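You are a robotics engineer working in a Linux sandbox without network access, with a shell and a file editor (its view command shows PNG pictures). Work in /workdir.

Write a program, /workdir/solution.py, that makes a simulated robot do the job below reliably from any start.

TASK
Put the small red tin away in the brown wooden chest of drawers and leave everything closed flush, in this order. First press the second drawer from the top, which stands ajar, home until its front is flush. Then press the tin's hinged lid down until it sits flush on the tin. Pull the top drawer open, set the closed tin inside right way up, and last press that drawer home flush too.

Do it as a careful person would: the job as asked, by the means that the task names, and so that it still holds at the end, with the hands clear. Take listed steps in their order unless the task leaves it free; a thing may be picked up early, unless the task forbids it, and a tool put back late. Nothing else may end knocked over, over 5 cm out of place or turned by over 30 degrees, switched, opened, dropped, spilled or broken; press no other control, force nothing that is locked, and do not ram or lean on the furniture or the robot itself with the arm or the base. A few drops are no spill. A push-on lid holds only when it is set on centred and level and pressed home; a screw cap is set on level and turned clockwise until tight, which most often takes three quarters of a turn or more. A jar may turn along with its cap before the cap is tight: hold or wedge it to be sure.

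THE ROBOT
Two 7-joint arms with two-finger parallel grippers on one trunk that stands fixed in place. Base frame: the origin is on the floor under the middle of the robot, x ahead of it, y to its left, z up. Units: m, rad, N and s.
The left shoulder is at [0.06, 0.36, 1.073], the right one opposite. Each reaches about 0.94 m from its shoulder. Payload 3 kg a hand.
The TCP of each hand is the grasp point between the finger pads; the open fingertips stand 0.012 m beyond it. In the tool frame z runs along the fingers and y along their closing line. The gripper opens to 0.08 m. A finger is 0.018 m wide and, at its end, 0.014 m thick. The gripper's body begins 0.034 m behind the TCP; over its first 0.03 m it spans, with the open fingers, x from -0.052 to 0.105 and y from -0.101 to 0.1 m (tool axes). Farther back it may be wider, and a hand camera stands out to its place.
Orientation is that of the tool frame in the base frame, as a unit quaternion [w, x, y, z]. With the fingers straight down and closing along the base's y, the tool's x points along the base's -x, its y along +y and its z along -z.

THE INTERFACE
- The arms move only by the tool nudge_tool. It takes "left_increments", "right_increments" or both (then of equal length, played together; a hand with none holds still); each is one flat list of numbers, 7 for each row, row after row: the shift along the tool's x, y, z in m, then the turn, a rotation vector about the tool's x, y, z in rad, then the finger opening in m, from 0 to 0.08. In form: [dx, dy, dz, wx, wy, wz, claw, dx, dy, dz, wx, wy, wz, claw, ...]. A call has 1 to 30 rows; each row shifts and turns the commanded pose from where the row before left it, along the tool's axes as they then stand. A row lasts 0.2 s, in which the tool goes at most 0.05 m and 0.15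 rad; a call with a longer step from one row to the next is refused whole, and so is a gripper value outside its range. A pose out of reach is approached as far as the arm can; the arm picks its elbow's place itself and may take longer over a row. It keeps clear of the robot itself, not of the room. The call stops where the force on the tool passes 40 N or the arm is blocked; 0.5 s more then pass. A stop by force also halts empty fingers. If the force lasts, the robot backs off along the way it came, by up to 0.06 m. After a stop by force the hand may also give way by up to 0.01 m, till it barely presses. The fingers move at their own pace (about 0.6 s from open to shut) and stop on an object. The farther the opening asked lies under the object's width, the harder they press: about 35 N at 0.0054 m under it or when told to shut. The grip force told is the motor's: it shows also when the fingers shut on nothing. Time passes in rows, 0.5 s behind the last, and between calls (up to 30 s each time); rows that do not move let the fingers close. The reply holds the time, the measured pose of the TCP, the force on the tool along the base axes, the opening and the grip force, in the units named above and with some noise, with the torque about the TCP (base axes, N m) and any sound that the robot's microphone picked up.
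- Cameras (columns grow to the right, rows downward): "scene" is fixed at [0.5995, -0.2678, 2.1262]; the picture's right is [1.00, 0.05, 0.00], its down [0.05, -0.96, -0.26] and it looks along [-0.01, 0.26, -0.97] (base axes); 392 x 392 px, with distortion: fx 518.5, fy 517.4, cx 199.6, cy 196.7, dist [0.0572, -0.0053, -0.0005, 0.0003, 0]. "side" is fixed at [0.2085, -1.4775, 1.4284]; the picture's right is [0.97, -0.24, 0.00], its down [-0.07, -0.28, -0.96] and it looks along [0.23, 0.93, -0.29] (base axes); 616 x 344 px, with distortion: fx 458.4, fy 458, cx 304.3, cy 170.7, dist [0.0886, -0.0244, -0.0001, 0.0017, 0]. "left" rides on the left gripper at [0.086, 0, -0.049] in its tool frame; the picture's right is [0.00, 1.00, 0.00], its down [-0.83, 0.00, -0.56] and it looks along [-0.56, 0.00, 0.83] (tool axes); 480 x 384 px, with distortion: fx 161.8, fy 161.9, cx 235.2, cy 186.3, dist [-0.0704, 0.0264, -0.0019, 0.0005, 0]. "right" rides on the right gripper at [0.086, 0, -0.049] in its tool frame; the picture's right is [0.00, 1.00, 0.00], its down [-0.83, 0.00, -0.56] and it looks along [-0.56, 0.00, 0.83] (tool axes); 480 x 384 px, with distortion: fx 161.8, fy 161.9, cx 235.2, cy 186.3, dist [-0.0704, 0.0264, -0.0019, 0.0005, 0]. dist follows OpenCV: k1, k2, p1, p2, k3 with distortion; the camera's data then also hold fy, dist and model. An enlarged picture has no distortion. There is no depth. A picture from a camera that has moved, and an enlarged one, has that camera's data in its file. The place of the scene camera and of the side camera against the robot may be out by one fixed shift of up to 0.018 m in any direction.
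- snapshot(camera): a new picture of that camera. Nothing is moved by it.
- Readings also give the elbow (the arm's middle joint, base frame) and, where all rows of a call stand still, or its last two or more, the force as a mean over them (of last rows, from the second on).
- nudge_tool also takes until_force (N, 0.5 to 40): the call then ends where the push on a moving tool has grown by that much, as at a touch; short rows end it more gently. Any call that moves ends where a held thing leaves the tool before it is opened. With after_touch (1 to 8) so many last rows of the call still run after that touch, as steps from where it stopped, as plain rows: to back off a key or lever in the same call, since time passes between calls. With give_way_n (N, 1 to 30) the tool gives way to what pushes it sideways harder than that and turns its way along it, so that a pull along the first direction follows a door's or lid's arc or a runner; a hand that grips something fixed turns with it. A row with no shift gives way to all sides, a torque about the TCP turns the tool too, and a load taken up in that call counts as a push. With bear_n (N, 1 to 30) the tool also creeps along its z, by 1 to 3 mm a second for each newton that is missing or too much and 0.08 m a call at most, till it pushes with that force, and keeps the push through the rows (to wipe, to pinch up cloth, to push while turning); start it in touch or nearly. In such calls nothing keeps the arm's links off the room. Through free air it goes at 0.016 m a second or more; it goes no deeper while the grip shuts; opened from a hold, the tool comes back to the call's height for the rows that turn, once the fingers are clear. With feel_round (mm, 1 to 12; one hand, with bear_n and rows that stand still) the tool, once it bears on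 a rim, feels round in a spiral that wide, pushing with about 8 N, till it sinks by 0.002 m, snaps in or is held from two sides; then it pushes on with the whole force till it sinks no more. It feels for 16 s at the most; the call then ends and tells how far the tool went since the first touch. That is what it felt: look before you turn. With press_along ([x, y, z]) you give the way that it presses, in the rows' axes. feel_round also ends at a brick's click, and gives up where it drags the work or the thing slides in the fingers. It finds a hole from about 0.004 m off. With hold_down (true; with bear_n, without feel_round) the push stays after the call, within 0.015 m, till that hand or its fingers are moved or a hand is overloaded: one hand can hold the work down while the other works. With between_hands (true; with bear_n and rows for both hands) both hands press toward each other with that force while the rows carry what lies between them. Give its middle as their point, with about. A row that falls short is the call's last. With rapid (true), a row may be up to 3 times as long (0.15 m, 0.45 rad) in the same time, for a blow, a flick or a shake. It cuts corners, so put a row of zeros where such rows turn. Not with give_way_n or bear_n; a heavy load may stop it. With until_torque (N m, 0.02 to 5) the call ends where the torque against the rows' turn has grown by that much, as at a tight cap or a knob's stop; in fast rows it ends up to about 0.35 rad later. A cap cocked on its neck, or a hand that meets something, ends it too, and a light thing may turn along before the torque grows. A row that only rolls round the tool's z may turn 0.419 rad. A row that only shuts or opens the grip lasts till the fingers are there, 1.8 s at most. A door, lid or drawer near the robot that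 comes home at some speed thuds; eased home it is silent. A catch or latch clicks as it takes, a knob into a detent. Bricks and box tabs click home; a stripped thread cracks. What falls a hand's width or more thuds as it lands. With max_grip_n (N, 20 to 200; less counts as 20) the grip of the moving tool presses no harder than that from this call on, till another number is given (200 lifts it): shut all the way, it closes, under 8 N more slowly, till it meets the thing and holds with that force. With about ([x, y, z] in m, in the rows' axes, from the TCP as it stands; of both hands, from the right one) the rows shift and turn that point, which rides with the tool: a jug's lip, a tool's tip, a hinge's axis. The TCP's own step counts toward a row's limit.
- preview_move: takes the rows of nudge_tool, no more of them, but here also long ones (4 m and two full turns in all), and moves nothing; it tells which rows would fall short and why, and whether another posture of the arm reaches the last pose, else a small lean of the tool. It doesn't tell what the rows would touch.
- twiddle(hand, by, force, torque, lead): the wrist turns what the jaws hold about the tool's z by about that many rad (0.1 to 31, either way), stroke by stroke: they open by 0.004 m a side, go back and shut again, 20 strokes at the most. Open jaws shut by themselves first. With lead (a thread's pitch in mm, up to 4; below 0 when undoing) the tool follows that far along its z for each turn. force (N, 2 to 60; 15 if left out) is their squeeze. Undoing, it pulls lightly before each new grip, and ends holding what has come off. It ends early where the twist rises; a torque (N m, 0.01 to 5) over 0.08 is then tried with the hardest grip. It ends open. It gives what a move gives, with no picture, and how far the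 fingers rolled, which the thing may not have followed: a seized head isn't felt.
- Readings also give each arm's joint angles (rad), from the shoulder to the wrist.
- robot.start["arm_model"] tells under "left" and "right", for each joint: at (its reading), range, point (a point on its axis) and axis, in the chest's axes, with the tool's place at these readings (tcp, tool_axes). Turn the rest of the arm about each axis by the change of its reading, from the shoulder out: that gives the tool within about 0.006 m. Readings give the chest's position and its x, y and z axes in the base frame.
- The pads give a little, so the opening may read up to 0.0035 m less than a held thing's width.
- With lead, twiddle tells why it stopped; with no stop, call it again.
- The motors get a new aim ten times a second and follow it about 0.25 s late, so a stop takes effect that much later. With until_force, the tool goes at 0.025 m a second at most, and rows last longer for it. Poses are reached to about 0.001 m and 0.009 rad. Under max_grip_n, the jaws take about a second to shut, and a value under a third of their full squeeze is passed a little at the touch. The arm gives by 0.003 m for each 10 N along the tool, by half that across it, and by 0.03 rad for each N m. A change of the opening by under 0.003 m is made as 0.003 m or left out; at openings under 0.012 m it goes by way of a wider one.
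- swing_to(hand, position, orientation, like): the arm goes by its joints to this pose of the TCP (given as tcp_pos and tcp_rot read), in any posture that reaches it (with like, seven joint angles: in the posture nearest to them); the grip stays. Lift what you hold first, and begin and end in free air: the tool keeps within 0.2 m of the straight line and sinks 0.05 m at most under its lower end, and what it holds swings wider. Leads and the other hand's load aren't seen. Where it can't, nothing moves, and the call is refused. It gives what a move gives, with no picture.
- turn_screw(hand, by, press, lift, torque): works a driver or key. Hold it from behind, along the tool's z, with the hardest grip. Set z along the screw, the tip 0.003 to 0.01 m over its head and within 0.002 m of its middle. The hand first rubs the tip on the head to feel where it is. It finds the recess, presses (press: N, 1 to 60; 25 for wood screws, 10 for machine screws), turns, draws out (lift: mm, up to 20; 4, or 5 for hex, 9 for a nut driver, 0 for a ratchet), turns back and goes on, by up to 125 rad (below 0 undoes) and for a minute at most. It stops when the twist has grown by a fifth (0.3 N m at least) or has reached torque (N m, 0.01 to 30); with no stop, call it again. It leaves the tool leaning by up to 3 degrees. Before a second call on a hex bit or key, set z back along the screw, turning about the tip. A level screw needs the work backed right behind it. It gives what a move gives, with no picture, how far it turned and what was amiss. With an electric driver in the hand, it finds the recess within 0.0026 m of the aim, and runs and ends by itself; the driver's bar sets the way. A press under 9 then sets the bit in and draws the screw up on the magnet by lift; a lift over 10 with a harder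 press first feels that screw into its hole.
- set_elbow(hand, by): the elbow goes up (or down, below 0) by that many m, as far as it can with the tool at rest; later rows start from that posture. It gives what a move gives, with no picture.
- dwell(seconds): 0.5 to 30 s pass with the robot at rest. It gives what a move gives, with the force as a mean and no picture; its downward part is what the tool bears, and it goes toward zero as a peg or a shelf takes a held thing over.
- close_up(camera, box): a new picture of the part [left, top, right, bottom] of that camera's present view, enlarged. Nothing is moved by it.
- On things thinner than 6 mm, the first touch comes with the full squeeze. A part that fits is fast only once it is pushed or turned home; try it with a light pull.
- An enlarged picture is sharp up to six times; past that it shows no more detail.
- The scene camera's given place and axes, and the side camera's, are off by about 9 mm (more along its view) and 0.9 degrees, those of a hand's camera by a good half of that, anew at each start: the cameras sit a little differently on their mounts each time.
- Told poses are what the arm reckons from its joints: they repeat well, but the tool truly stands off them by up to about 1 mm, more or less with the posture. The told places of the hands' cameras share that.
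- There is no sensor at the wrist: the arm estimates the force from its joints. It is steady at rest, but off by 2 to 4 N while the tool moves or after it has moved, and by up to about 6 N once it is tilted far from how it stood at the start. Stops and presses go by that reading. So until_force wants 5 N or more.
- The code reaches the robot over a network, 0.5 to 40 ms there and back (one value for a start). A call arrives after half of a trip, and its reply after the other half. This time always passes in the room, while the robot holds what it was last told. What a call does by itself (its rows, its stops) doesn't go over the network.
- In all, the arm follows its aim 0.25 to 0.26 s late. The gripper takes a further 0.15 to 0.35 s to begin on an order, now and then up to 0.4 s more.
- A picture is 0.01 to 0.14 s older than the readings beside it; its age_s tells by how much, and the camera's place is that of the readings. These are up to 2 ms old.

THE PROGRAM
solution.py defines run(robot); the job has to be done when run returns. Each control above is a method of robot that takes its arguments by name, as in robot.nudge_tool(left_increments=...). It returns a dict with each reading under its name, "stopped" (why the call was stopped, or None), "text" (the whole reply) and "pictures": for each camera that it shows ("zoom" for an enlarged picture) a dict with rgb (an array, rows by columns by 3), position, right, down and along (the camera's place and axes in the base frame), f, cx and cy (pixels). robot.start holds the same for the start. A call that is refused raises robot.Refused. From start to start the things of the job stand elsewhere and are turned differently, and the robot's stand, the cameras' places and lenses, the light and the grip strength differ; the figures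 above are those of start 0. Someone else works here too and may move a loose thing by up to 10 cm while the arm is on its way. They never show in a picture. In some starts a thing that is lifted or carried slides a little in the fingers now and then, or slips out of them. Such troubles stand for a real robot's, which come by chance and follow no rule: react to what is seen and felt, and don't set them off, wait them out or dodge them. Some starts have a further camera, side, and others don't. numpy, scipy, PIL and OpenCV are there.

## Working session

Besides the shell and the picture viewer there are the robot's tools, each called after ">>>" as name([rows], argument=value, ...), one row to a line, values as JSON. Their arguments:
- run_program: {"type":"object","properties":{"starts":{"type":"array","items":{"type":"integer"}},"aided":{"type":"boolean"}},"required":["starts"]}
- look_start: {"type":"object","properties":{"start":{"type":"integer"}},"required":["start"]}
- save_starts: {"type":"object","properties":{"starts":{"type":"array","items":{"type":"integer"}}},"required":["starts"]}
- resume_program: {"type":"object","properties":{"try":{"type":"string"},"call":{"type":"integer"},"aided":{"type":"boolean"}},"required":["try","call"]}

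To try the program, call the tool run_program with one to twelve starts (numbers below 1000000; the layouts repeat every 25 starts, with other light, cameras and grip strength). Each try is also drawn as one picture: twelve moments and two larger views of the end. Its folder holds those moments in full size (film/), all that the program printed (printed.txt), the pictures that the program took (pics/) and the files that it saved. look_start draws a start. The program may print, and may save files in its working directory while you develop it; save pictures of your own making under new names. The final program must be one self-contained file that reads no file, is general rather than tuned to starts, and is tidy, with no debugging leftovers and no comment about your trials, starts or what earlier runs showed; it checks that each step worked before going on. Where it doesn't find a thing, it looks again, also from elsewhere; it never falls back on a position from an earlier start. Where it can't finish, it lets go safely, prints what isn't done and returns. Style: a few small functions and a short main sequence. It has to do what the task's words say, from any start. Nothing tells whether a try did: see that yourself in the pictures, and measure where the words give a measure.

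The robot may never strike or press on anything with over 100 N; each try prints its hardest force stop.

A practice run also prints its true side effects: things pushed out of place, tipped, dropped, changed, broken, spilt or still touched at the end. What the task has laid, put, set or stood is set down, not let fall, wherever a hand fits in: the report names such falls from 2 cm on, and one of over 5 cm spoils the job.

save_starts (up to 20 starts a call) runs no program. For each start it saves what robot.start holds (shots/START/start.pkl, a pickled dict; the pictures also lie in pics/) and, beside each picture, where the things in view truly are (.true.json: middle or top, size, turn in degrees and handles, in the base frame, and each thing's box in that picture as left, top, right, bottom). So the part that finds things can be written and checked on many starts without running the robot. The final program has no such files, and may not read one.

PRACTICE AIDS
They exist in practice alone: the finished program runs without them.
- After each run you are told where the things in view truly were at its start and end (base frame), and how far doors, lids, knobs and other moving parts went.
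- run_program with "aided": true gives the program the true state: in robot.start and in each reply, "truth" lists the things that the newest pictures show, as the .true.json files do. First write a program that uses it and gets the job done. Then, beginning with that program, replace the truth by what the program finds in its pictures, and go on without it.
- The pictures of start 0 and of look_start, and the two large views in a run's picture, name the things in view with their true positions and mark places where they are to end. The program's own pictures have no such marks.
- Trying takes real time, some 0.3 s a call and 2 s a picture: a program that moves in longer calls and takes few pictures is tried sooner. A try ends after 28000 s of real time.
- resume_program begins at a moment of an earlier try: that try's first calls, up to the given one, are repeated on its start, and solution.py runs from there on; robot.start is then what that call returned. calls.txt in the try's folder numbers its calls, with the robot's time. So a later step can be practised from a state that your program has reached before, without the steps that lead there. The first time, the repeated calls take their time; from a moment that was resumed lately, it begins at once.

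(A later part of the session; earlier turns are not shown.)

```bash
cd /workdir; mkdir -p v; cat > /tmp/m.py <<'E'
import pickle, numpy as np, cv2
def mont(ids, cam, name, cols=4):
    ims=[]
    for i in ids:
        s=pickle.load(open(f'shots/{i}/start.pkl','rb'))
        im=s['pictures'][cam]['rgb'].copy()
        im=np.ascontiguousarray(im)
        cv2.putText(im,str(i),(5,20),0,0.7,(255,255,0),2)
        ims.append(im)
    h=max(i.shape[0] for i in ims); w=max(i.shape[1] for i in ims)
    rows=(len(ims)+cols-1)//cols
    M=np.zeros((rows*h,cols*w,3),np.uint8)
    for k,im in enumerate(ims):
        M[k//cols*h:k//cols*h+im.shape[0],k%cols*w:k%cols*w+im.shape[1]]=im
    cv2.imwrite(name,M[...,::-1])
mont(range(12),'scene','v/scene_a.png')
mont(range(9),'right','v/right_a.png',3)
mont(range(6),'side','v/side_a.png',2)
E
python3 /tmp/m.py
```

```text
(no output)
```

View /workdir/v/scene_a.png

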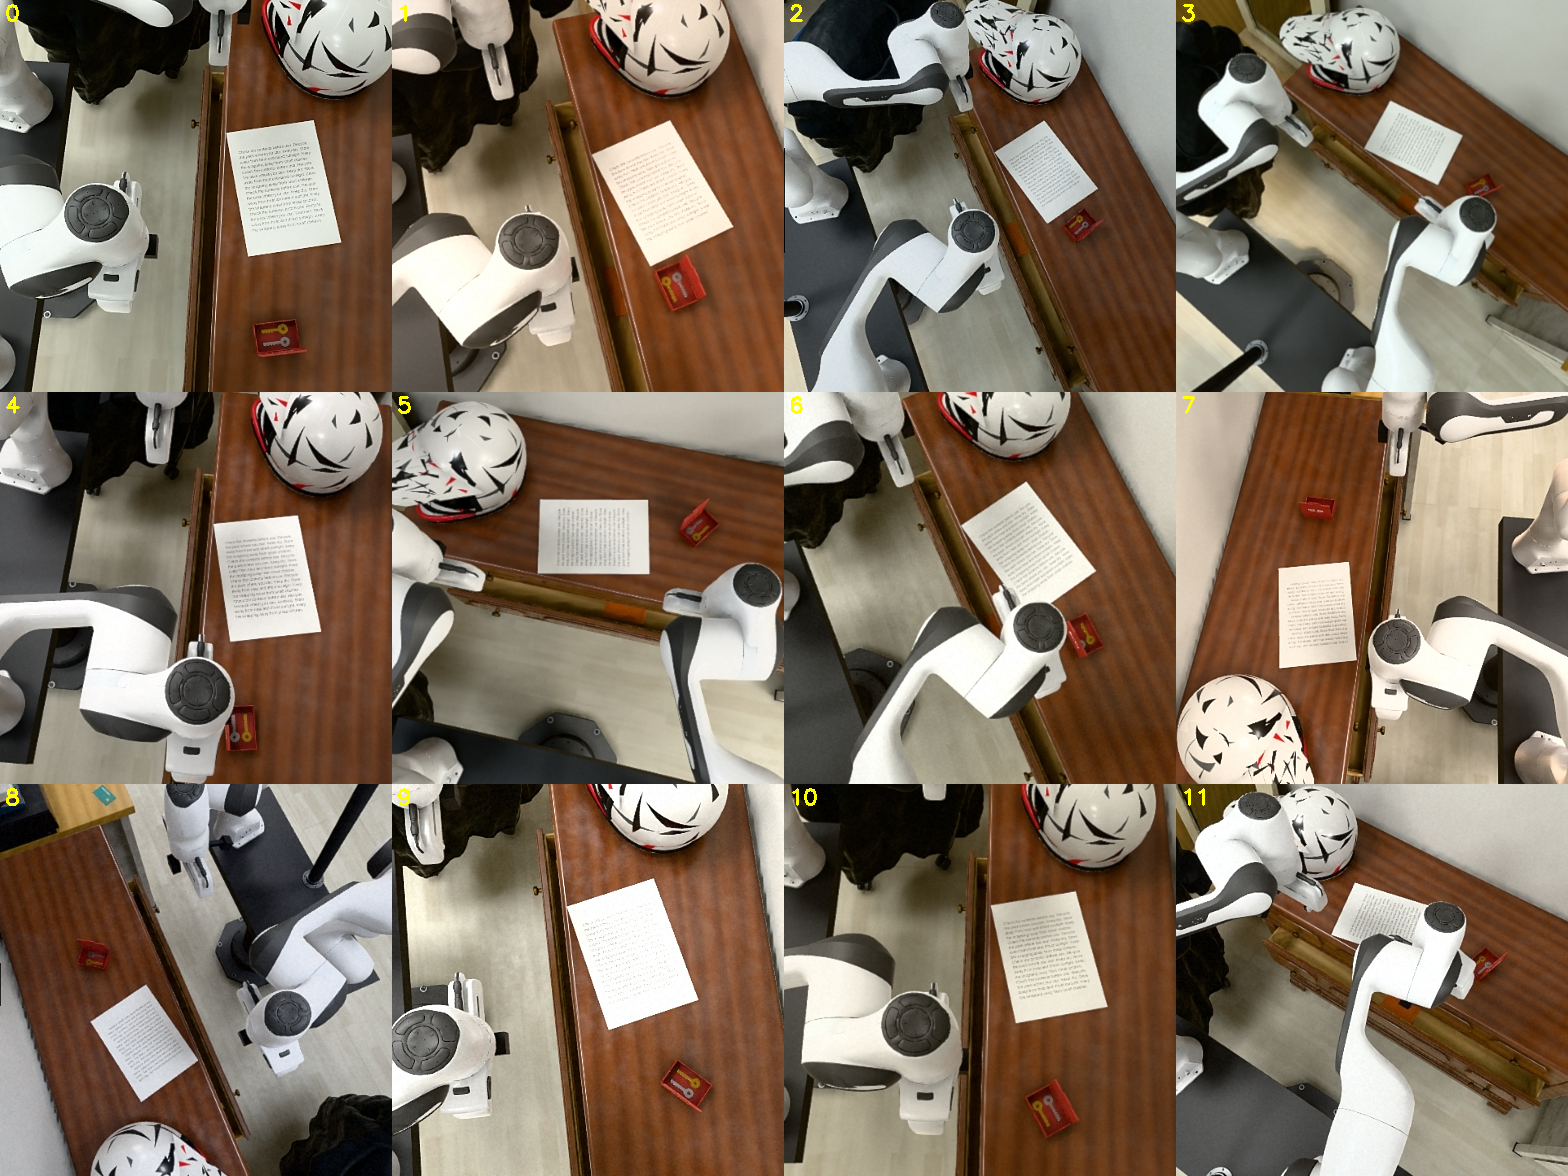

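View /workdir/v/right_a.png

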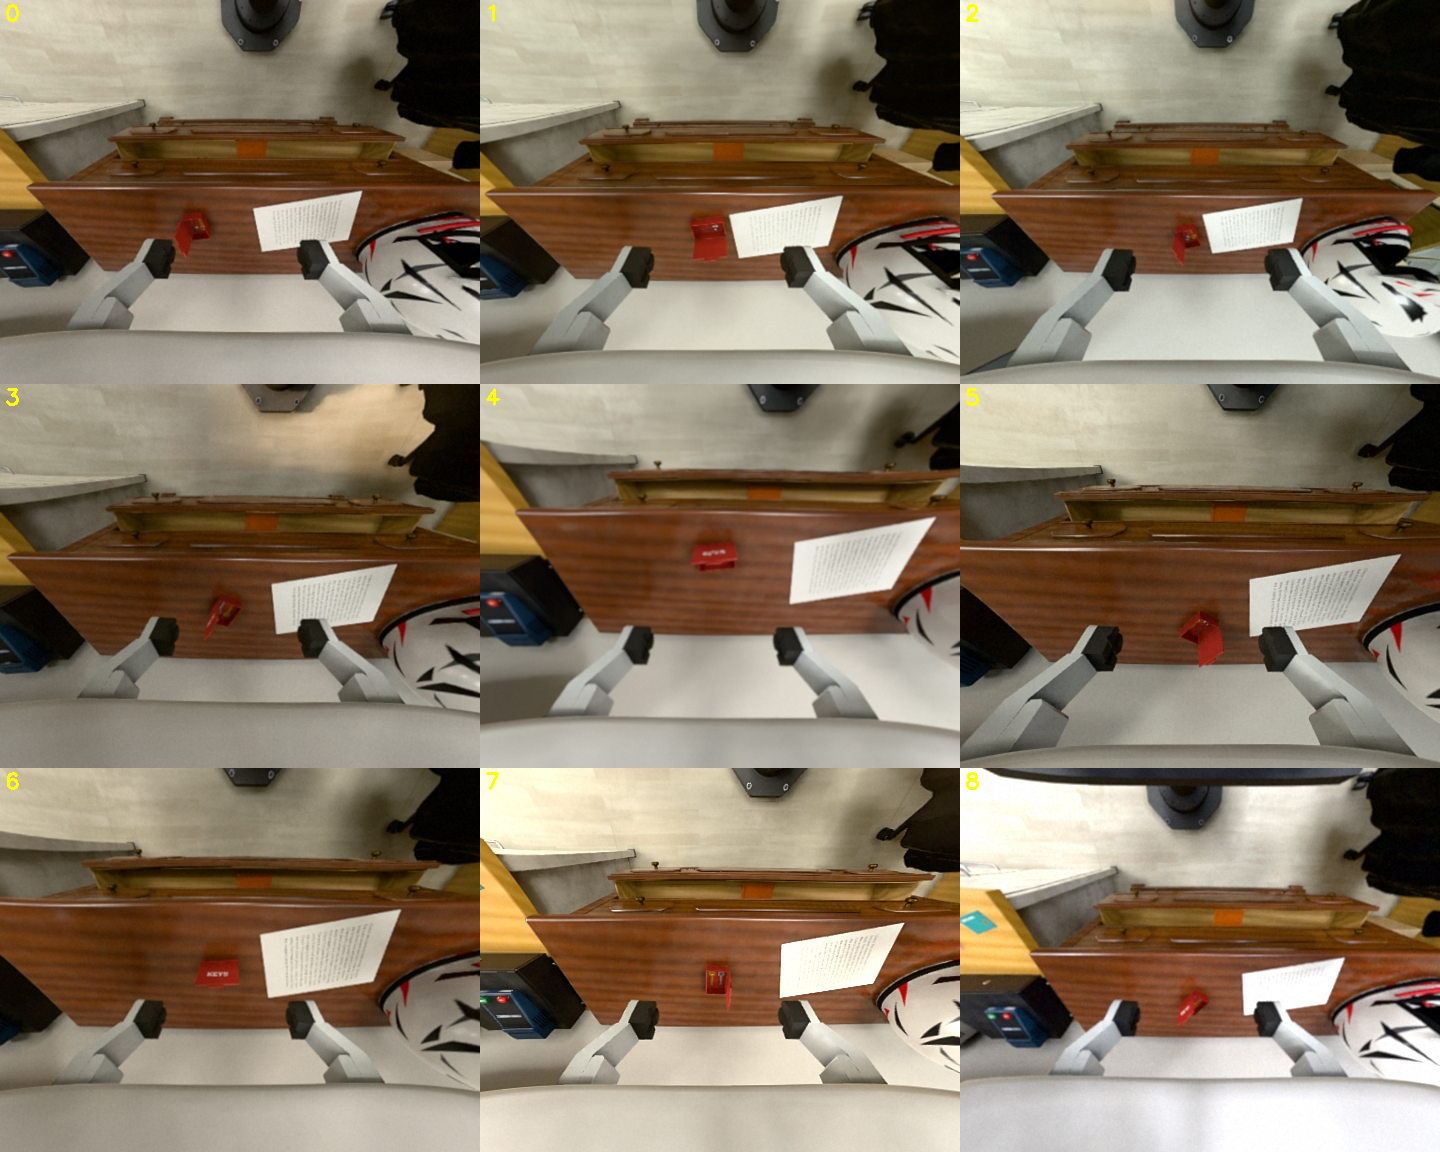

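View /workdir/v/side_a.png

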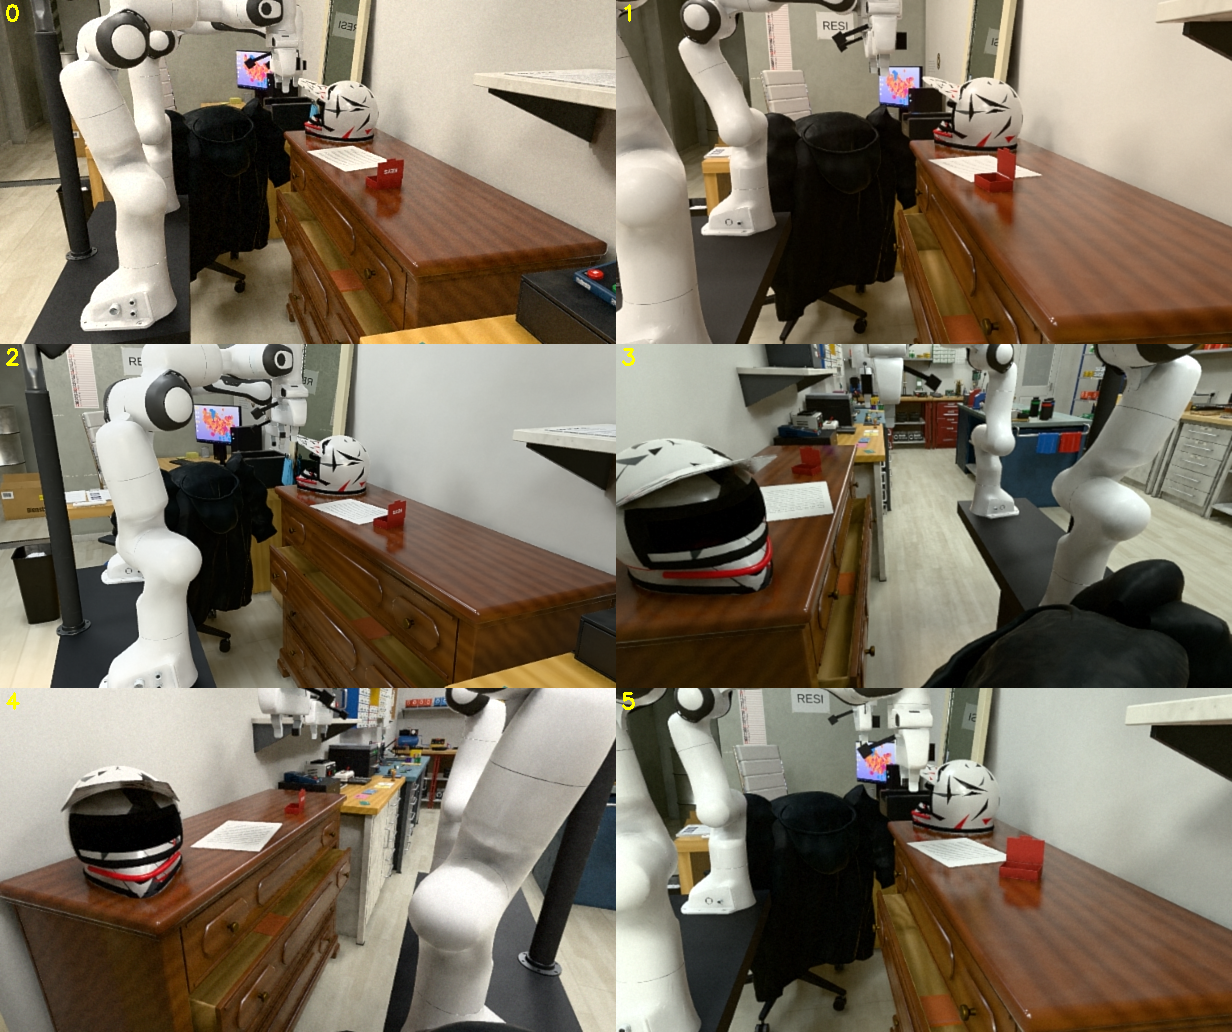

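```bash
cd /workdir; cat > /tmp/a.py <<'E'
import pickle, json, glob, numpy as np
for i in list(range(27))+[33,58,83]:
    s=pickle.load(open(f'shots/{i}/start.pkl','rb'))
    th={}
    for f in glob.glob(f'shots/{i}/pics/*.true.json'):
        for t in json.load(open(f))['things']:
            th[t['name']]=t
    c=np.array(th['chest top drawer']['centre']); t=np.array(th['key tin']['centre'])
    print(i,len(s['pictures']),'chest',c[:2],th['chest top drawer']['axis'],th['chest second drawer']['now'],'tin',t[:2],'rel',(t-c)[:2].round(3),th['key tin']['yaw'],th['key tin lid']['now'],'R',np.round(s['right_tcp_pos'],2),'L',np.round(s['left_tcp_pos'],2), s['pictures']['right']['cx'], s['pictures']['right']['cy'],s['pictures']['right']['dist'][:2])
E
python3 /tmp/a.py; python3 -c "
import pickle,numpy as np
for i in range(12):
    s=pickle.load(open(f'shots/{i}/start.pkl','rb')); p=s['pictures']['right']
    print(i,(p['position']-s['right_tcp_pos']).round(4),p['along'],p['rgb'].shape)
"
```

```text
0 4 chest [ 0.785 -0.06 ] [-1.0, 0.0, 0.0] 0.08 tin [ 0.751 -0.254] rel [-0.034 -0.194] -170.0 90.0 R [ 0.47 -0.14  1.27] L [0.6  0.31 1.24] 235.2 186.3 [-0.0704  0.0264]
1 4 chest [ 0.785 -0.06 ] [-1.0, 0.0, 0.0] 0.08 tin [ 0.727 -0.144] rel [-0.058 -0.084] -82.0 90.0 R [ 0.47 -0.12  1.25] L [0.47 0.31 1.25] 235.2 186.3 [-0.0704  0.0264]
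2 4 chest [ 0.835 -0.06 ] [-1.0, 0.0, 0.0] 0.08 tin [ 0.828 -0.13 ] rel [-0.007 -0.07 ] -162.0 90.0 R [ 0.47 -0.11  1.3 ] L [0.6  0.35 1.21] 235.2 186.3 [-0.0704  0.0264]
3 4 chest [ 0.835 -0.11 ] [-1.0, 0.0, 0.0] 0.08 tin [ 0.825 -0.256] rel [-0.01  -0.146] 154.0 90.0 R [ 0.57 -0.22  1.24] L [0.52 0.3  1.26] 235.2 186.3 [-0.0704  0.0264]
4 4 chest [ 0.735 -0.16 ] [-1.0, 0.0, 0.0] 0.08 tin [ 0.672 -0.374] rel [-0.063 -0.214] 97.0 90.0 R [ 0.57 -0.38  1.28] L [0.47 0.13 1.3 ] 235.2 186.3 [-0.0704  0.0264]
5 4 chest [ 0.785 -0.11 ] [-1.0, 0.0, 0.0] 0.08 tin [ 0.837 -0.241] rel [ 0.052 -0.131] -35.0 90.0 R [ 0.56 -0.26  1.21] L [0.51 0.29 1.28] 235.2 186.3 [-0.0704  0.0264]
6 4 chest [ 0.785 -0.01 ] [-1.0, 0.0, 0.0] 0.08 tin [ 0.789 -0.128] rel [ 0.004 -0.118] 93.0 90.0 R [ 0.61 -0.1   1.24] L [0.53 0.35 1.29] 235.2 186.3 [-0.0704  0.0264]
7 4 chest [ 0.785 -0.11 ] [-1.0, 0.0, 0.0] 0.08 tin [ 0.801 -0.304] rel [ 0.016 -0.194] -2.0 90.0 R [ 0.56 -0.31  1.28] L [0.53 0.21 1.21] 235.2 186.3 [-0.0704  0.0264]
8 4 chest [0.735 0.24 ] [-1.0, 0.0, 0.0] 0.08 tin [0.761 0.066] rel [ 0.026 -0.174] 145.0 90.0 R [0.4  0.07 1.29] L [0.42 0.51 1.29] 235.2 186.3 [-0.0704  0.0264]
9 4 chest [ 0.785 -0.06 ] [-1.0, 0.0, 0.0] 0.08 tin [ 0.838 -0.22 ] rel [ 0.053 -0.16 ] 137.0 90.0 R [ 0.47 -0.11  1.31] L [0.43 0.28 1.31] 235.2 186.3 [-0.0704  0.0264]
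10 4 chest [ 0.785 -0.16 ] [-1.0, 0.0, 0.0] 0.08 tin [ 0.754 -0.376] rel [-0.031 -0.216] -61.0 90.0 R [ 0.54 -0.34  1.29] L [0.52 0.21 1.31] 235.2 186.3 [-0.0704  0.0264]
11 4 chest [ 0.785 -0.16 ] [-1.0, 0.0, 0.0] 0.08 tin [ 0.783 -0.349] rel [-0.002 -0.189] 163.0 90.0 R [ 0.55 -0.25  1.24] L [0.55 0.12 1.28] 235.2 186.3 [-0.0704  0.0264]
12 4 chest [ 0.835 -0.16 ] [-1.0, 0.0, 0.0] 0.08 tin [ 0.782 -0.352] rel [-0.053 -0.192] -150.0 90.0 R [ 0.53 -0.33  1.27] L [0.48 0.2  1.24] 235.2 186.3 [-0.0704  0.0264]
13 4 chest [ 0.785 -0.16 ] [-1.0, 0.0, 0.0] 0.08 tin [ 0.724 -0.357] rel [-0.061 -0.197] -137.0 90.0 R [ 0.56 -0.23  1.26] L [0.58 0.17 1.3 ] 235.2 186.3 [-0.0704  0.0264]
14 4 chest [ 0.785 -0.11 ] [-1.0, 0.0, 0.0] 0.08 tin [ 0.805 -0.303] rel [ 0.02  -0.193] -98.0 90.0 R [ 0.49 -0.16  1.27] L [0.58 0.25 1.29] 235.2 186.3 [-0.0704  0.0264]
15 4 chest [ 0.835 -0.06 ] [-1.0, 0.0, 0.0] 0.08 tin [ 0.847 -0.21 ] rel [ 0.012 -0.15 ] -19.0 90.0 R [ 0.59 -0.15  1.2 ] L [0.54 0.24 1.31] 235.2 186.3 [-0.0704  0.0264]
16 4 chest [ 0.785 -0.11 ] [-1.0, 0.0, 0.0] 0.08 tin [ 0.799 -0.207] rel [ 0.014 -0.097] 108.0 90.0 R [ 0.52 -0.24  1.3 ] L [0.51 0.26 1.24] 235.2 186.3 [-0.0704  0.0264]
17 4 chest [ 0.835 -0.11 ] [-1.0, 0.0, 0.0] 0.08 tin [ 0.849 -0.319] rel [ 0.014 -0.209] 70.0 90.0 R [ 0.56 -0.19  1.24] L [0.61 0.24 1.24] 235.2 186.3 [-0.0704  0.0264]
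18 4 chest [ 0.785 -0.11 ] [-1.0, 0.0, 0.0] 0.08 tin [ 0.816 -0.275] rel [ 0.031 -0.165] 121.0 90.0 R [ 0.51 -0.18  1.29] L [0.64 0.26 1.25] 235.2 186.3 [-0.0704  0.0264]
19 4 chest [ 0.785 -0.06 ] [-1.0, 0.0, 0.0] 0.08 tin [ 0.852 -0.213] rel [ 0.067 -0.153] -32.0 90.0 R [ 0.52 -0.12  1.3 ] L [0.57 0.26 1.27] 235.2 186.3 [-0.0704  0.0264]
20 4 chest [ 0.785 -0.11 ] [-1.0, 0.0, 0.0] 0.08 tin [ 0.86  -0.267] rel [ 0.075 -0.157] 179.0 90.0 R [ 0.59 -0.26  1.28] L [0.51 0.27 1.23] 235.2 186.3 [-0.0704  0.0264]
21 4 chest [ 0.835 -0.06 ] [-1.0, 0.0, 0.0] 0.08 tin [ 0.83  -0.256] rel [-0.005 -0.196] 44.0 90.0 R [ 0.52 -0.14  1.22] L [0.56 0.27 1.22] 235.2 186.3 [-0.0704  0.0264]
22 4 chest [ 0.835 -0.11 ] [-1.0, 0.0, 0.0] 0.08 tin [ 0.784 -0.262] rel [-0.051 -0.152] -116.0 90.0 R [ 0.48 -0.19  1.27] L [0.63 0.23 1.25] 235.2 186.3 [-0.0704  0.0264]
23 4 chest [ 0.785 -0.01 ] [-1.0, 0.0, 0.0] 0.08 tin [ 0.795 -0.18 ] rel [ 0.01 -0.17] -108.0 90.0 R [ 0.55 -0.17  1.26] L [0.57 0.33 1.3 ] 235.2 186.3 [-0.0704  0.0264]
24 4 chest [ 0.885 -0.11 ] [-1.0, 0.0, 0.0] 0.08 tin [ 0.872 -0.325] rel [-0.013 -0.215] 170.0 90.0 R [ 0.57 -0.32  1.25] L [0.49 0.2  1.25] 235.2 186.3 [-0.0704  0.0264]
25 4 chest [ 0.785 -0.06 ] [-1.0, 0.0, 0.0] 0.08 tin [ 0.751 -0.254] rel [-0.034 -0.194] -170.0 90.0 R [ 0.54 -0.15  1.26] L [0.59 0.36 1.28] 235.2 186.3 [-0.0704  0.0264]
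26 4 chest [ 0.785 -0.06 ] [-1.0, 0.0, 0.0] 0.08 tin [ 0.727 -0.144] rel [-0.058 -0.084] -82.0 90.0 R [ 0.48 -0.09  1.23] L [0.57 0.34 1.23] 235.2 186.3 [-0.0704  0.0264]
33 4 chest [0.735 0.24 ] [-1.0, 0.0, 0.0] 0.08 tin [0.761 0.066] rel [ 0.026 -0.174] 145.0 90.0 R [0.49 0.01 1.29] L [0.34 0.44 1.2 ] 235.2 186.3 [-0.0704  0.0264]
58 4 chest [0.735 0.24 ] [-1.0, 0.0, 0.0] 0.08 tin [0.761 0.066] rel [ 0.026 -0.174] 145.0 90.0 R [0.48 0.04 1.29] L [0.42 0.49 1.25] 235.2 186.3 [-0.0704  0.0264]
83 4 chest [0.735 0.24 ] [-1.0, 0.0, 0.0] 0.08 tin [0.761 0.066] rel [ 0.026 -0.174] 145.0 90.0 R [0.48 0.03 1.23] L [0.29 0.44 1.25] 235.2 186.3 [-0.0704  0.0264]
0 [-0.0861  0.0014  0.0492] [ 5.612e-01  4.000e-04 -8.277e-01] (384, 480, 3)
1 [-0.0844 -0.0001  0.0491] [ 0.5623 -0.0019 -0.827 ] (384, 480, 3)
2 [-0.0875  0.0007  0.0488] [ 5.628e-01  4.000e-04 -8.266e-01] (384, 480, 3)
3 [-0.0876  0.0006  0.0492] [ 0.5616  0.0013 -0.8273] (384, 480, 3)
4 [-0.0848  0.0013  0.0491] [ 5.617e-01  5.000e-04 -8.273e-01] (384, 480, 3)
5 [-0.0863 -0.0013  0.049 ] [ 5.611e-01 -3.000e-04 -8.278e-01] (384, 480, 3)
6 [-0.0874 -0.0006  0.0487] [ 0.5616  0.0024 -0.8275] (384, 480, 3)
7 [-0.0853 -0.0008  0.0489] [ 0.5635  0.0019 -0.8262] (384, 480, 3)
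8 [-0.0849 -0.0009  0.0489] [ 5.622e-01  3.000e-04 -8.270e-01] (384, 480, 3)
9 [-0.0858 -0.0008  0.0483] [ 5.626e-01 -4.000e-04 -8.267e-01] (384, 480, 3)
10 [-0.0847  0.001   0.0488] [ 0.5619  0.0009 -0.8272] (384, 480, 3)
11 [-0.0877  0.0003  0.0491] [ 5.633e-01  8.000e-04 -8.263e-01] (384, 480, 3)
```

```bash
cd /workdir; cat > lib0.py <<'E'
import numpy as np, cv2, pickle
from scipy.spatial.transform import Rotation as Rot

def quat(q): return Rot.from_quat([q[1],q[2],q[3],q[0]]).as_matrix()
DOWN=np.diag([-1.,1,-1])
def aim(tilt=0.,yaw=0.,roll=0.):
    return Rot.from_euler('z',yaw,degrees=True).as_matrix()@Rot.from_euler('y',-tilt,degrees=True).as_matrix()@DOWN@Rot.from_euler('z',roll,degrees=True).as_matrix()
class Hand:
    def __init__(s,robot,side):
        s.robot,s.side=robot,side; s.take(robot.start); s.claw=0.08
    def take(s,r):
        s.r=r; s.pos=np.array(r[s.side+'_tcp_pos']); s.rot=quat(r[s.side+'_tcp_rot'])
    def rows(s,way,step=0.04,turn=0.12):
        p,R=s.pos,s.rot; out=[]
        for p1,R1 in way:
            p1=np.array(p1,float); w=Rot.from_matrix(R.T@R1).as_rotvec()
            n=max(1,int(np.ceil(max(np.linalg.norm(p1-p)/step,np.linalg.norm(w)/turn))))
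            d=(p1-p)/n; dR=Rot.from_rotvec(w/n).as_matrix()
            for i in range(n):
                out.append([*(R.T@d),*(w/n),s.claw]); R=R@dR
            p=p1
        return out
    def send(s,rows,**kw):
        for i in range(0,len(rows),30):
            r=s.robot.nudge_tool(**{s.side+'_increments':[float(v) for row in rows[i:i+30] for v in row]},**kw)
            s.take(r)
            if r['stopped']: break
        return r
    def go(s,p,R=None,step=0.04,**kw):
        R=s.rot if R is None else R
        r=s.send(s.rows([(p,R)],step),**kw)
        print('go',np.round(p,3),'err',np.round((s.pos-p)*1000,1),'ang',round(np.linalg.norm(Rot.from_matrix(R.T@s.rot).as_rotvec()),3),'F',r[s.side+'_force'],'q',r[s.side+'_joint angles'],'elb',r[s.side+'_elbow'],'t',r['t'],r['stopped'],list(r['pictures']))
        return r
    def grip(s,c,**kw):
        s.claw=c; r=s.send([[0,0,0,0,0,0,c]],**kw); print('grip',c,r[s.side+'_opening'],r[s.side+'_grip_force']); return r
E
cat > body.py <<'E'
def run(robot):
    T={t['name']:t for t in robot.start['truth']} if isinstance(robot.start['truth'],list) else robot.start['truth']
    print(type(robot.start['truth']), str(robot.start['truth'])[:300])
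    h=Hand(robot,'right')
    log=[]
    def snap(box=None):
        r=robot.snapshot(camera='right') if box is None else robot.close_up(camera='right',box=box)
        log.append({k:v for k,v in r.items()}); print({c:{a:(b if a!='rgb' else b.shape) for a,b in p.items()} for c,p in r['pictures'].items()})
    r=h.go([0.45,-0.2,1.15],aim(0)); print(r['text'])
    snap()
    h.go([0.45,-0.3,0.95],aim(30)); snap()
    h.go([0.50,-0.49,0.90],aim(45)); snap(); snap([160,120,320,248])
    h.go([0.56,-0.49,0.86],aim(45)); snap(); snap([160,120,320,248])
    h.go([0.45,-0.3,0.95],aim(30))
    h.go([0.45,-0.1,0.78],aim(35)); snap()
    h.go([0.45,-0.2,1.15],aim(0))
    h.go([0.74,-0.254,1.13],aim(0)); snap(); snap([160,120,320,248])
    h.grip(0.0); snap()
    pickle.dump(log,open('log.pkl','wb'))
E
cat lib0.py body.py > solution.py
```

```text
(no output)
```

>>> run_program(starts=[0], aided=true)

```text
start 0: the program ran to its end; ended at 22 s after 19 calls; force stops 0; side effects: none; picture: runs/003_start0/film.png
truly, at the start (base frame, m): chest second drawer middle [0.705, -0.06, 0.604], slid to 0.08 (shut 0.0, open 0.308); key tin lid middle [0.757, -0.285, 1.037], turned to 90.0 degrees (shut 0.0, open 100.0); chest top drawer middle [0.785, -0.06, 0.804], slid to 0.0 (shut 0.0, open 0.308); key tin middle [0.751, -0.254, 0.993], turned -170.0 degrees; motocross helmet middle [0.821, 0.446, 1.103], turned -128.0 degrees; letter middle [0.76, 0.08, 0.981], turned 12.0 degrees; door key middle [0.749, -0.241, 0.984], turned -170.0 degrees; door key middle [0.754, -0.267, 0.984], turned -170.0 degrees
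truly, at the end (base frame, m): chest second drawer middle [0.705, -0.06, 0.604], slid to 0.08 (shut 0.0, open 0.308); key tin lid middle [0.757, -0.285, 1.037], turned to 90.0 degrees (shut 0.0, open 100.0); chest top drawer middle [0.785, -0.06, 0.804], slid to 0.0 (shut 0.0, open 0.308); key tin middle [0.751, -0.254, 0.993], turned -170.0 degrees; door key middle [0.749, -0.241, 0.984], turned -170.0 degrees; door key middle [0.754, -0.267, 0.984], turned -170.0 degrees; motocross helmet middle [0.821, 0.446, 1.103], turned -128.0 degrees; letter middle [0.76, 0.08, 0.981], turned 12.0 degrees
truly, parts that move: chest second drawer slides from 0 (shut) to 308 (open) mm: 80 at the start, 80 to 80 on the way, 80 at the end; key tin lid turns from 0 (shut) to 100 (open) degrees: 90 at the start, 90 to 90 on the way, 90 at the end; chest top drawer slides from 0 (shut) to 308 (open) mm: 0 at the start, 0 to 0 on the way, 0 at the end
: 235.2, 'cy': 186.3, 'fy': 161.9, 'dist': array([-0.0704,  0.0264, -0.0019,  0.0005,  0.    ]), 'model': 'radial', 'age_s': 0.05, 'rgb': (384, 480, 3)}}
{'zoom': {'position': array([ 0.4637, -0.4889,  0.8333]), 'right': array([0.0064, 1.    , 0.0016]), 'down': array([ 0.1879, -0.0028,  0.9822]), 'along': array([ 0.9821, -0.0059, -0.1879]), 'f': 472.9, 'cx': 225.3, 'cy': 198.1, 'age_s': 0.026, 'rgb': (384, 480, 3)}}
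go [ 0.45 -0.3   0.95] err [-0.3 -0.1 -0.4] ang 0.004 F [0.4, -1.2, 0.2] q [-0.51, -0.407, 0.997, 2.883, 1.319, 0.089, -0.77] elb [0.02, -0.2589, 1.3809] t 10.3 None []
go [ 0.45 -0.1   0.78] err [ 0.3  0.1 -0.5] ang 0.009 F [-0.6, -0.8, 1.2] q [1.068, 0.616, -0.152, 2.56, 0.84, -0.562, 0.126] elb [0.191, -0.148, 1.2841] t 12.8 None []
{'right': {'position': array([ 0.3515, -0.0985,  0.7703]), 'right': array([ 3.0e-04,  1.0e+00, -7.4e-03]), 'down': array([0.3545, 0.0069, 0.935 ]), 'along': array([ 0.935 , -0.003 , -0.3545]), 'f': 161.8, 'cx': 235.2, 'cy': 186.3, 'fy': 161.9, 'dist': array([-0.0704,  0.0264, -0.0019,  0.0005,  0.    ]), 'model': 'radial', 'age_s': 0.02, 'rgb': (384, 480, 3)}}
go [ 0.45 -0.2   1.15] err [ 2.  -1.3 -0.4] ang 0.009 F [0.1, -2.0, 0.8] q [2.47, 0.695, -2.306, 2.276, 0.508, 1.407, -0.065] elb [-0.0271, -0.2131, 1.3509] t 16.7 None []
go [ 0.74  -0.254  1.13 ] err [ 0.   0.5 -0.3] ang 0.003 F [0.5, -0.2, 0.7] q [2.595, -0.658, -2.1, 1.292, -0.555, 1.492, 0.436] elb [0.29, -0.4159, 1.2981] t 19.0 None []
{'right': {'position': array([ 0.654 , -0.2524,  1.1789]), 'right': array([-0.0024,  1.    ,  0.0031]), 'down': array([8.290e-01, 3.000e-04, 5.593e-01]), 'along': array([ 0.5593,  0.004 , -0.829 ]), 'f': 161.8, 'cx': 235.2, 'cy': 186.3, 'fy': 161.9, 'dist': array([-0.0704,  0.0264, -0.0019,  0.0005,  0.    ]), 'model': 'radial', 'age_s': 0.04, 'rgb': (384, 480, 3)}}
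{'zoom': {'position': array([ 0.654 , -0.2526,  1.1789]), 'right': array([-0.0023,  1.    ,  0.0031]), 'down': array([8.290e-01, 2.000e-04, 5.593e-01]), 'along': array([ 0.5593,  0.0039, -0.829 ]), 'f': 472.9, 'cx': 225.3, 'cy': 198.1, 'age_s': 0.026, 'rgb': (384, 480, 3)}}
grip 0.0 0.0 27.1
{'right': {'position': array([ 0.6537, -0.2524,  1.1797]), 'right': array([-0.0011,  1.    ,  0.0025]), 'down': array([ 8.283e-01, -4.000e-04,  5.604e-01]), 'along': array([ 0.5604,  0.0027, -0.8283]), 'f': 161.8, 'cx': 235.2, 'cy': 186.3, 'fy': 161.9, 'dist': array([-0.0704,  0.0264, -0.0019,  0.0005,  0.    ]), 'model': 'radial', 'age_s': 0.034, 'rgb': (384, 480, 3)}}
```

```bash
cd /workdir; ls runs/003_start0 runs/003_start0/*/; cat runs/003_start0/calls.txt | cut -c1-200; grep -v "^{" runs/003_start0/printed.txt | cut -c1-300
```

```text
runs/003_start0:
calls.txt
film
film.png
log.pkl
pics
printed.txt
solution.py

runs/003_start0/film/:
00_0s.png
01_0s.png
02_7s.png
03_7s.png
04_7s.png
05_13s.png
06_13s.png
07_19s.png
08_19s.png
09_19s.png
10_22s.png
11_22s.png

runs/003_start0/pics/:
000_left.json
000_left.png
000_right.json
000_right.png
000_scene.json
000_scene.png
000_side.json
000_side.png
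002_right.json
002_right.png
004_right.json
004_right.png
007_right.json
007_right.png
008_zoom.json
008_zoom.png
010_right.json
010_right.png
011_zoom.json
011_zoom.png
015_right.json
015_right.png
019_right.json
019_right.png
020_zoom.json
020_zoom.png
022_right.json
022_right.png
1 1.4 s nudge_tool
2 1.4 s snapshot
3 3.1 s nudge_tool
4 3.1 s snapshot
5 7.0 s nudge_tool
6 7.0 s snapshot
7 7.0 s close_up
8 8.0 s nudge_tool
9 8.0 s snapshot
10 8.0 s close_up
11 10.3 s nudge_tool
12 12.8 s nudge_tool
13 12.8 s snapshot
14 16.7 s nudge_tool
15 19.0 s nudge_tool
16 19.0 s snapshot
17 19.0 s close_up
18 21.5 s nudge_tool
19 21.5 s snapshot
<class 'list'> [{'name': 'chest second drawer', 'centre': [0.705, -0.06, 0.604], 'handles': [[0.533, 0.37, 0.63], [0.533, -0.49, 0.63]], 'moves': 'slides', 'axis': [-1.0, 0.0, 0.0], 'now': 0.08, 'shut_open': [0.0, 0.308]}, {'name': 'key tin lid', 'centre': [0.757, -0.285, 1.037], 'handles': [[0.757,
go [ 0.45 -0.2   1.15] err [-0.1  0.3 -1.1] ang 0.002 F [0.4, 0.0, 0.8] q [0.279, -0.435, 0.094, 2.313, 0.042, 1.262, 0.351] elb [0.0019, -0.3688, 1.3941] t 1.4 None []
t: 1.4
left_tcp_pos: [0.5972, 0.3115, 1.2376]
left_tcp_rot: [0.0, 0.0, 1.0, 0.0]
left_force: [0.3, -0.7, 0.8]
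left_ft_torque: [0.02, 0.06, -0.01]
left_opening: 0.0801
left_grip_force: 0.1
left_joint angles: [0.094, -0.065, -0.005, 1.717, 0.0, 1.489, 0.091]
left_elbow: [0.1219, 0.355, 1.3942]
right_tcp_pos: [0.4499, -0.1997, 1.1489]
right_tcp_rot: [0.0, -0.001, 1.0, 0.0]
right_force: [0.4, 0.0, 0.8]
right_ft_torque: [0.15, 0.0, 0.09]
right_opening: 0.0801
right_grip_force: 0.1
right_joint angles: [0.279, -0.435, 0.094, 2.313, 0.042, 1.262, 0.351]
right_elbow: [0.0019, -0.3688, 1.3941]
right joints allow a turn about the tool's z of: [2.618, -5.061]
chest position: [-0.0001, 0.0003, 1.0731]
chest axes: [[1.0, 0.0, 0.0], [0.0, 1.0, -0.0001], [0.0, 0.0001, 1.0]]
go [ 0.45 -0.3   0.95] err [0.3 0.6 1.4] ang 0.003 F [-1.3, -1.2, 0.6] q [-0.127, -0.342, 0.25, 3.016, -0.283, -0.065, 0.419] elb [0.032, -0.3359, 1.398] t 3.1 None []
go [ 0.5  -0.49  0.9 ] err [ 0.2 -0.8  0.5] ang 0.005 F [-0.3, 0.5, 1.1] q [-1.785, -0.478, 1.597, 2.667, 2.271, 0.618, -2.138] elb [0.1719, -0.234, 1.3529] t 7.0 None []
go [ 0.56 -0.49  0.86] err [-0.8 -1.4 -0.6] ang 0.006 F [0.9, -0.6, -1.1] q [-2.119, -0.651, 1.957, 2.48, 2.367, 0.675, -2.079] elb [0.238, -0.2149, 1.3051] t 8.0 None []
go [ 0.45 -0.3   0.95] err [-0.3 -0.1 -0.4] ang 0.004 F [0.4, -1.2, 0.2] q [-0.51, -0.407, 0.997, 2.883, 1.319, 0.089, -0.77] elb [0.02, -0.2589, 1.3809] t 10.3 None []
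go [ 0.45 -0.1   0.78] err [ 0.3  0.1 -0.5] ang 0.009 F [-0.6, -0.8, 1.2] q [1.068, 0.616, -0.152, 2.56, 0.84, -0.562, 0.126] elb [0.191, -0.148, 1.2841] t 12.8 None []
go [ 0.45 -0.2   1.15] err [ 2.  -1.3 -0.4] ang 0.009 F [0.1, -2.0, 0.8] q [2.47, 0.695, -2.306, 2.276, 0.508, 1.407, -0.065] elb [-0.0271, -0.2131, 1.3509] t 16.7 None []
go [ 0.74  -0.254  1.13 ] err [ 0.   0.5 -0.3] ang 0.003 F [0.5, -0.2, 0.7] q [2.595, -0.658, -2.1, 1.292, -0.555, 1.492, 0.436] elb [0.29, -0.4159, 1.2981] t 19.0 None []
grip 0.0 0.0 27.1
```

View /workdir/runs/003_start0/film.png

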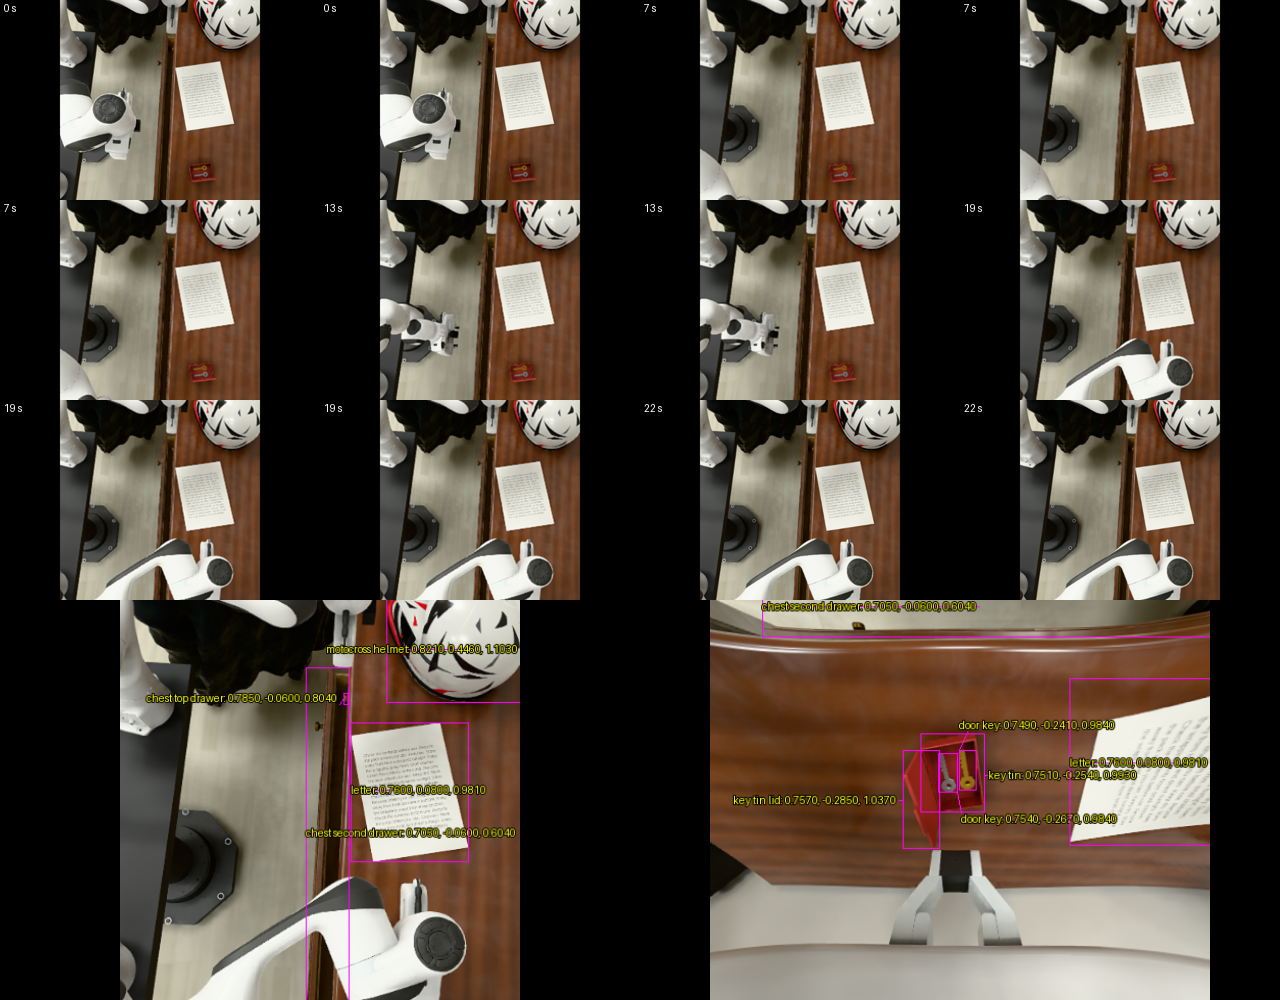

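```bash
cd /workdir; cat > mont.py <<'E'
import sys, cv2, numpy as np, glob, os
def mont(files,out,cols=3,scale=1.0):
    ims=[]
    for f in files:
        im=cv2.imread(f) if isinstance(f,str) else f
        if scale!=1: im=cv2.resize(im,None,fx=scale,fy=scale,interpolation=cv2.INTER_AREA if scale<1 else cv2.INTER_CUBIC)
        if isinstance(f,str): cv2.putText(im,os.path.basename(f)[:-4],(4,14),0,0.45,(0,255,255),1)
        ims.append(im)
    h=max(i.shape[0] for i in ims); w=max(i.shape[1] for i in ims)
    rows=(len(ims)+cols-1)//cols
    M=np.zeros((rows*h,cols*w,3),np.uint8)
    for k,im in enumerate(ims):
        M[k//cols*h:k//cols*h+im.shape[0],k%cols*w:k%cols*w+im.shape[1]]=im
    cv2.imwrite(out,M)
if __name__=='__main__':
    mont(sys.argv[4:],sys.argv[1],int(sys.argv[2]),float(sys.argv[3]))
E
P=runs/003_start0/pics; python3 mont.py v/m.png 3 1 $P/002_right.png $P/004_right.png $P/007_right.png $P/008_zoom.png $P/010_right.png $P/011_zoom.png $P/015_right.png $P/019_right.png $P/020_zoom.png
```

```text
(no output)
```

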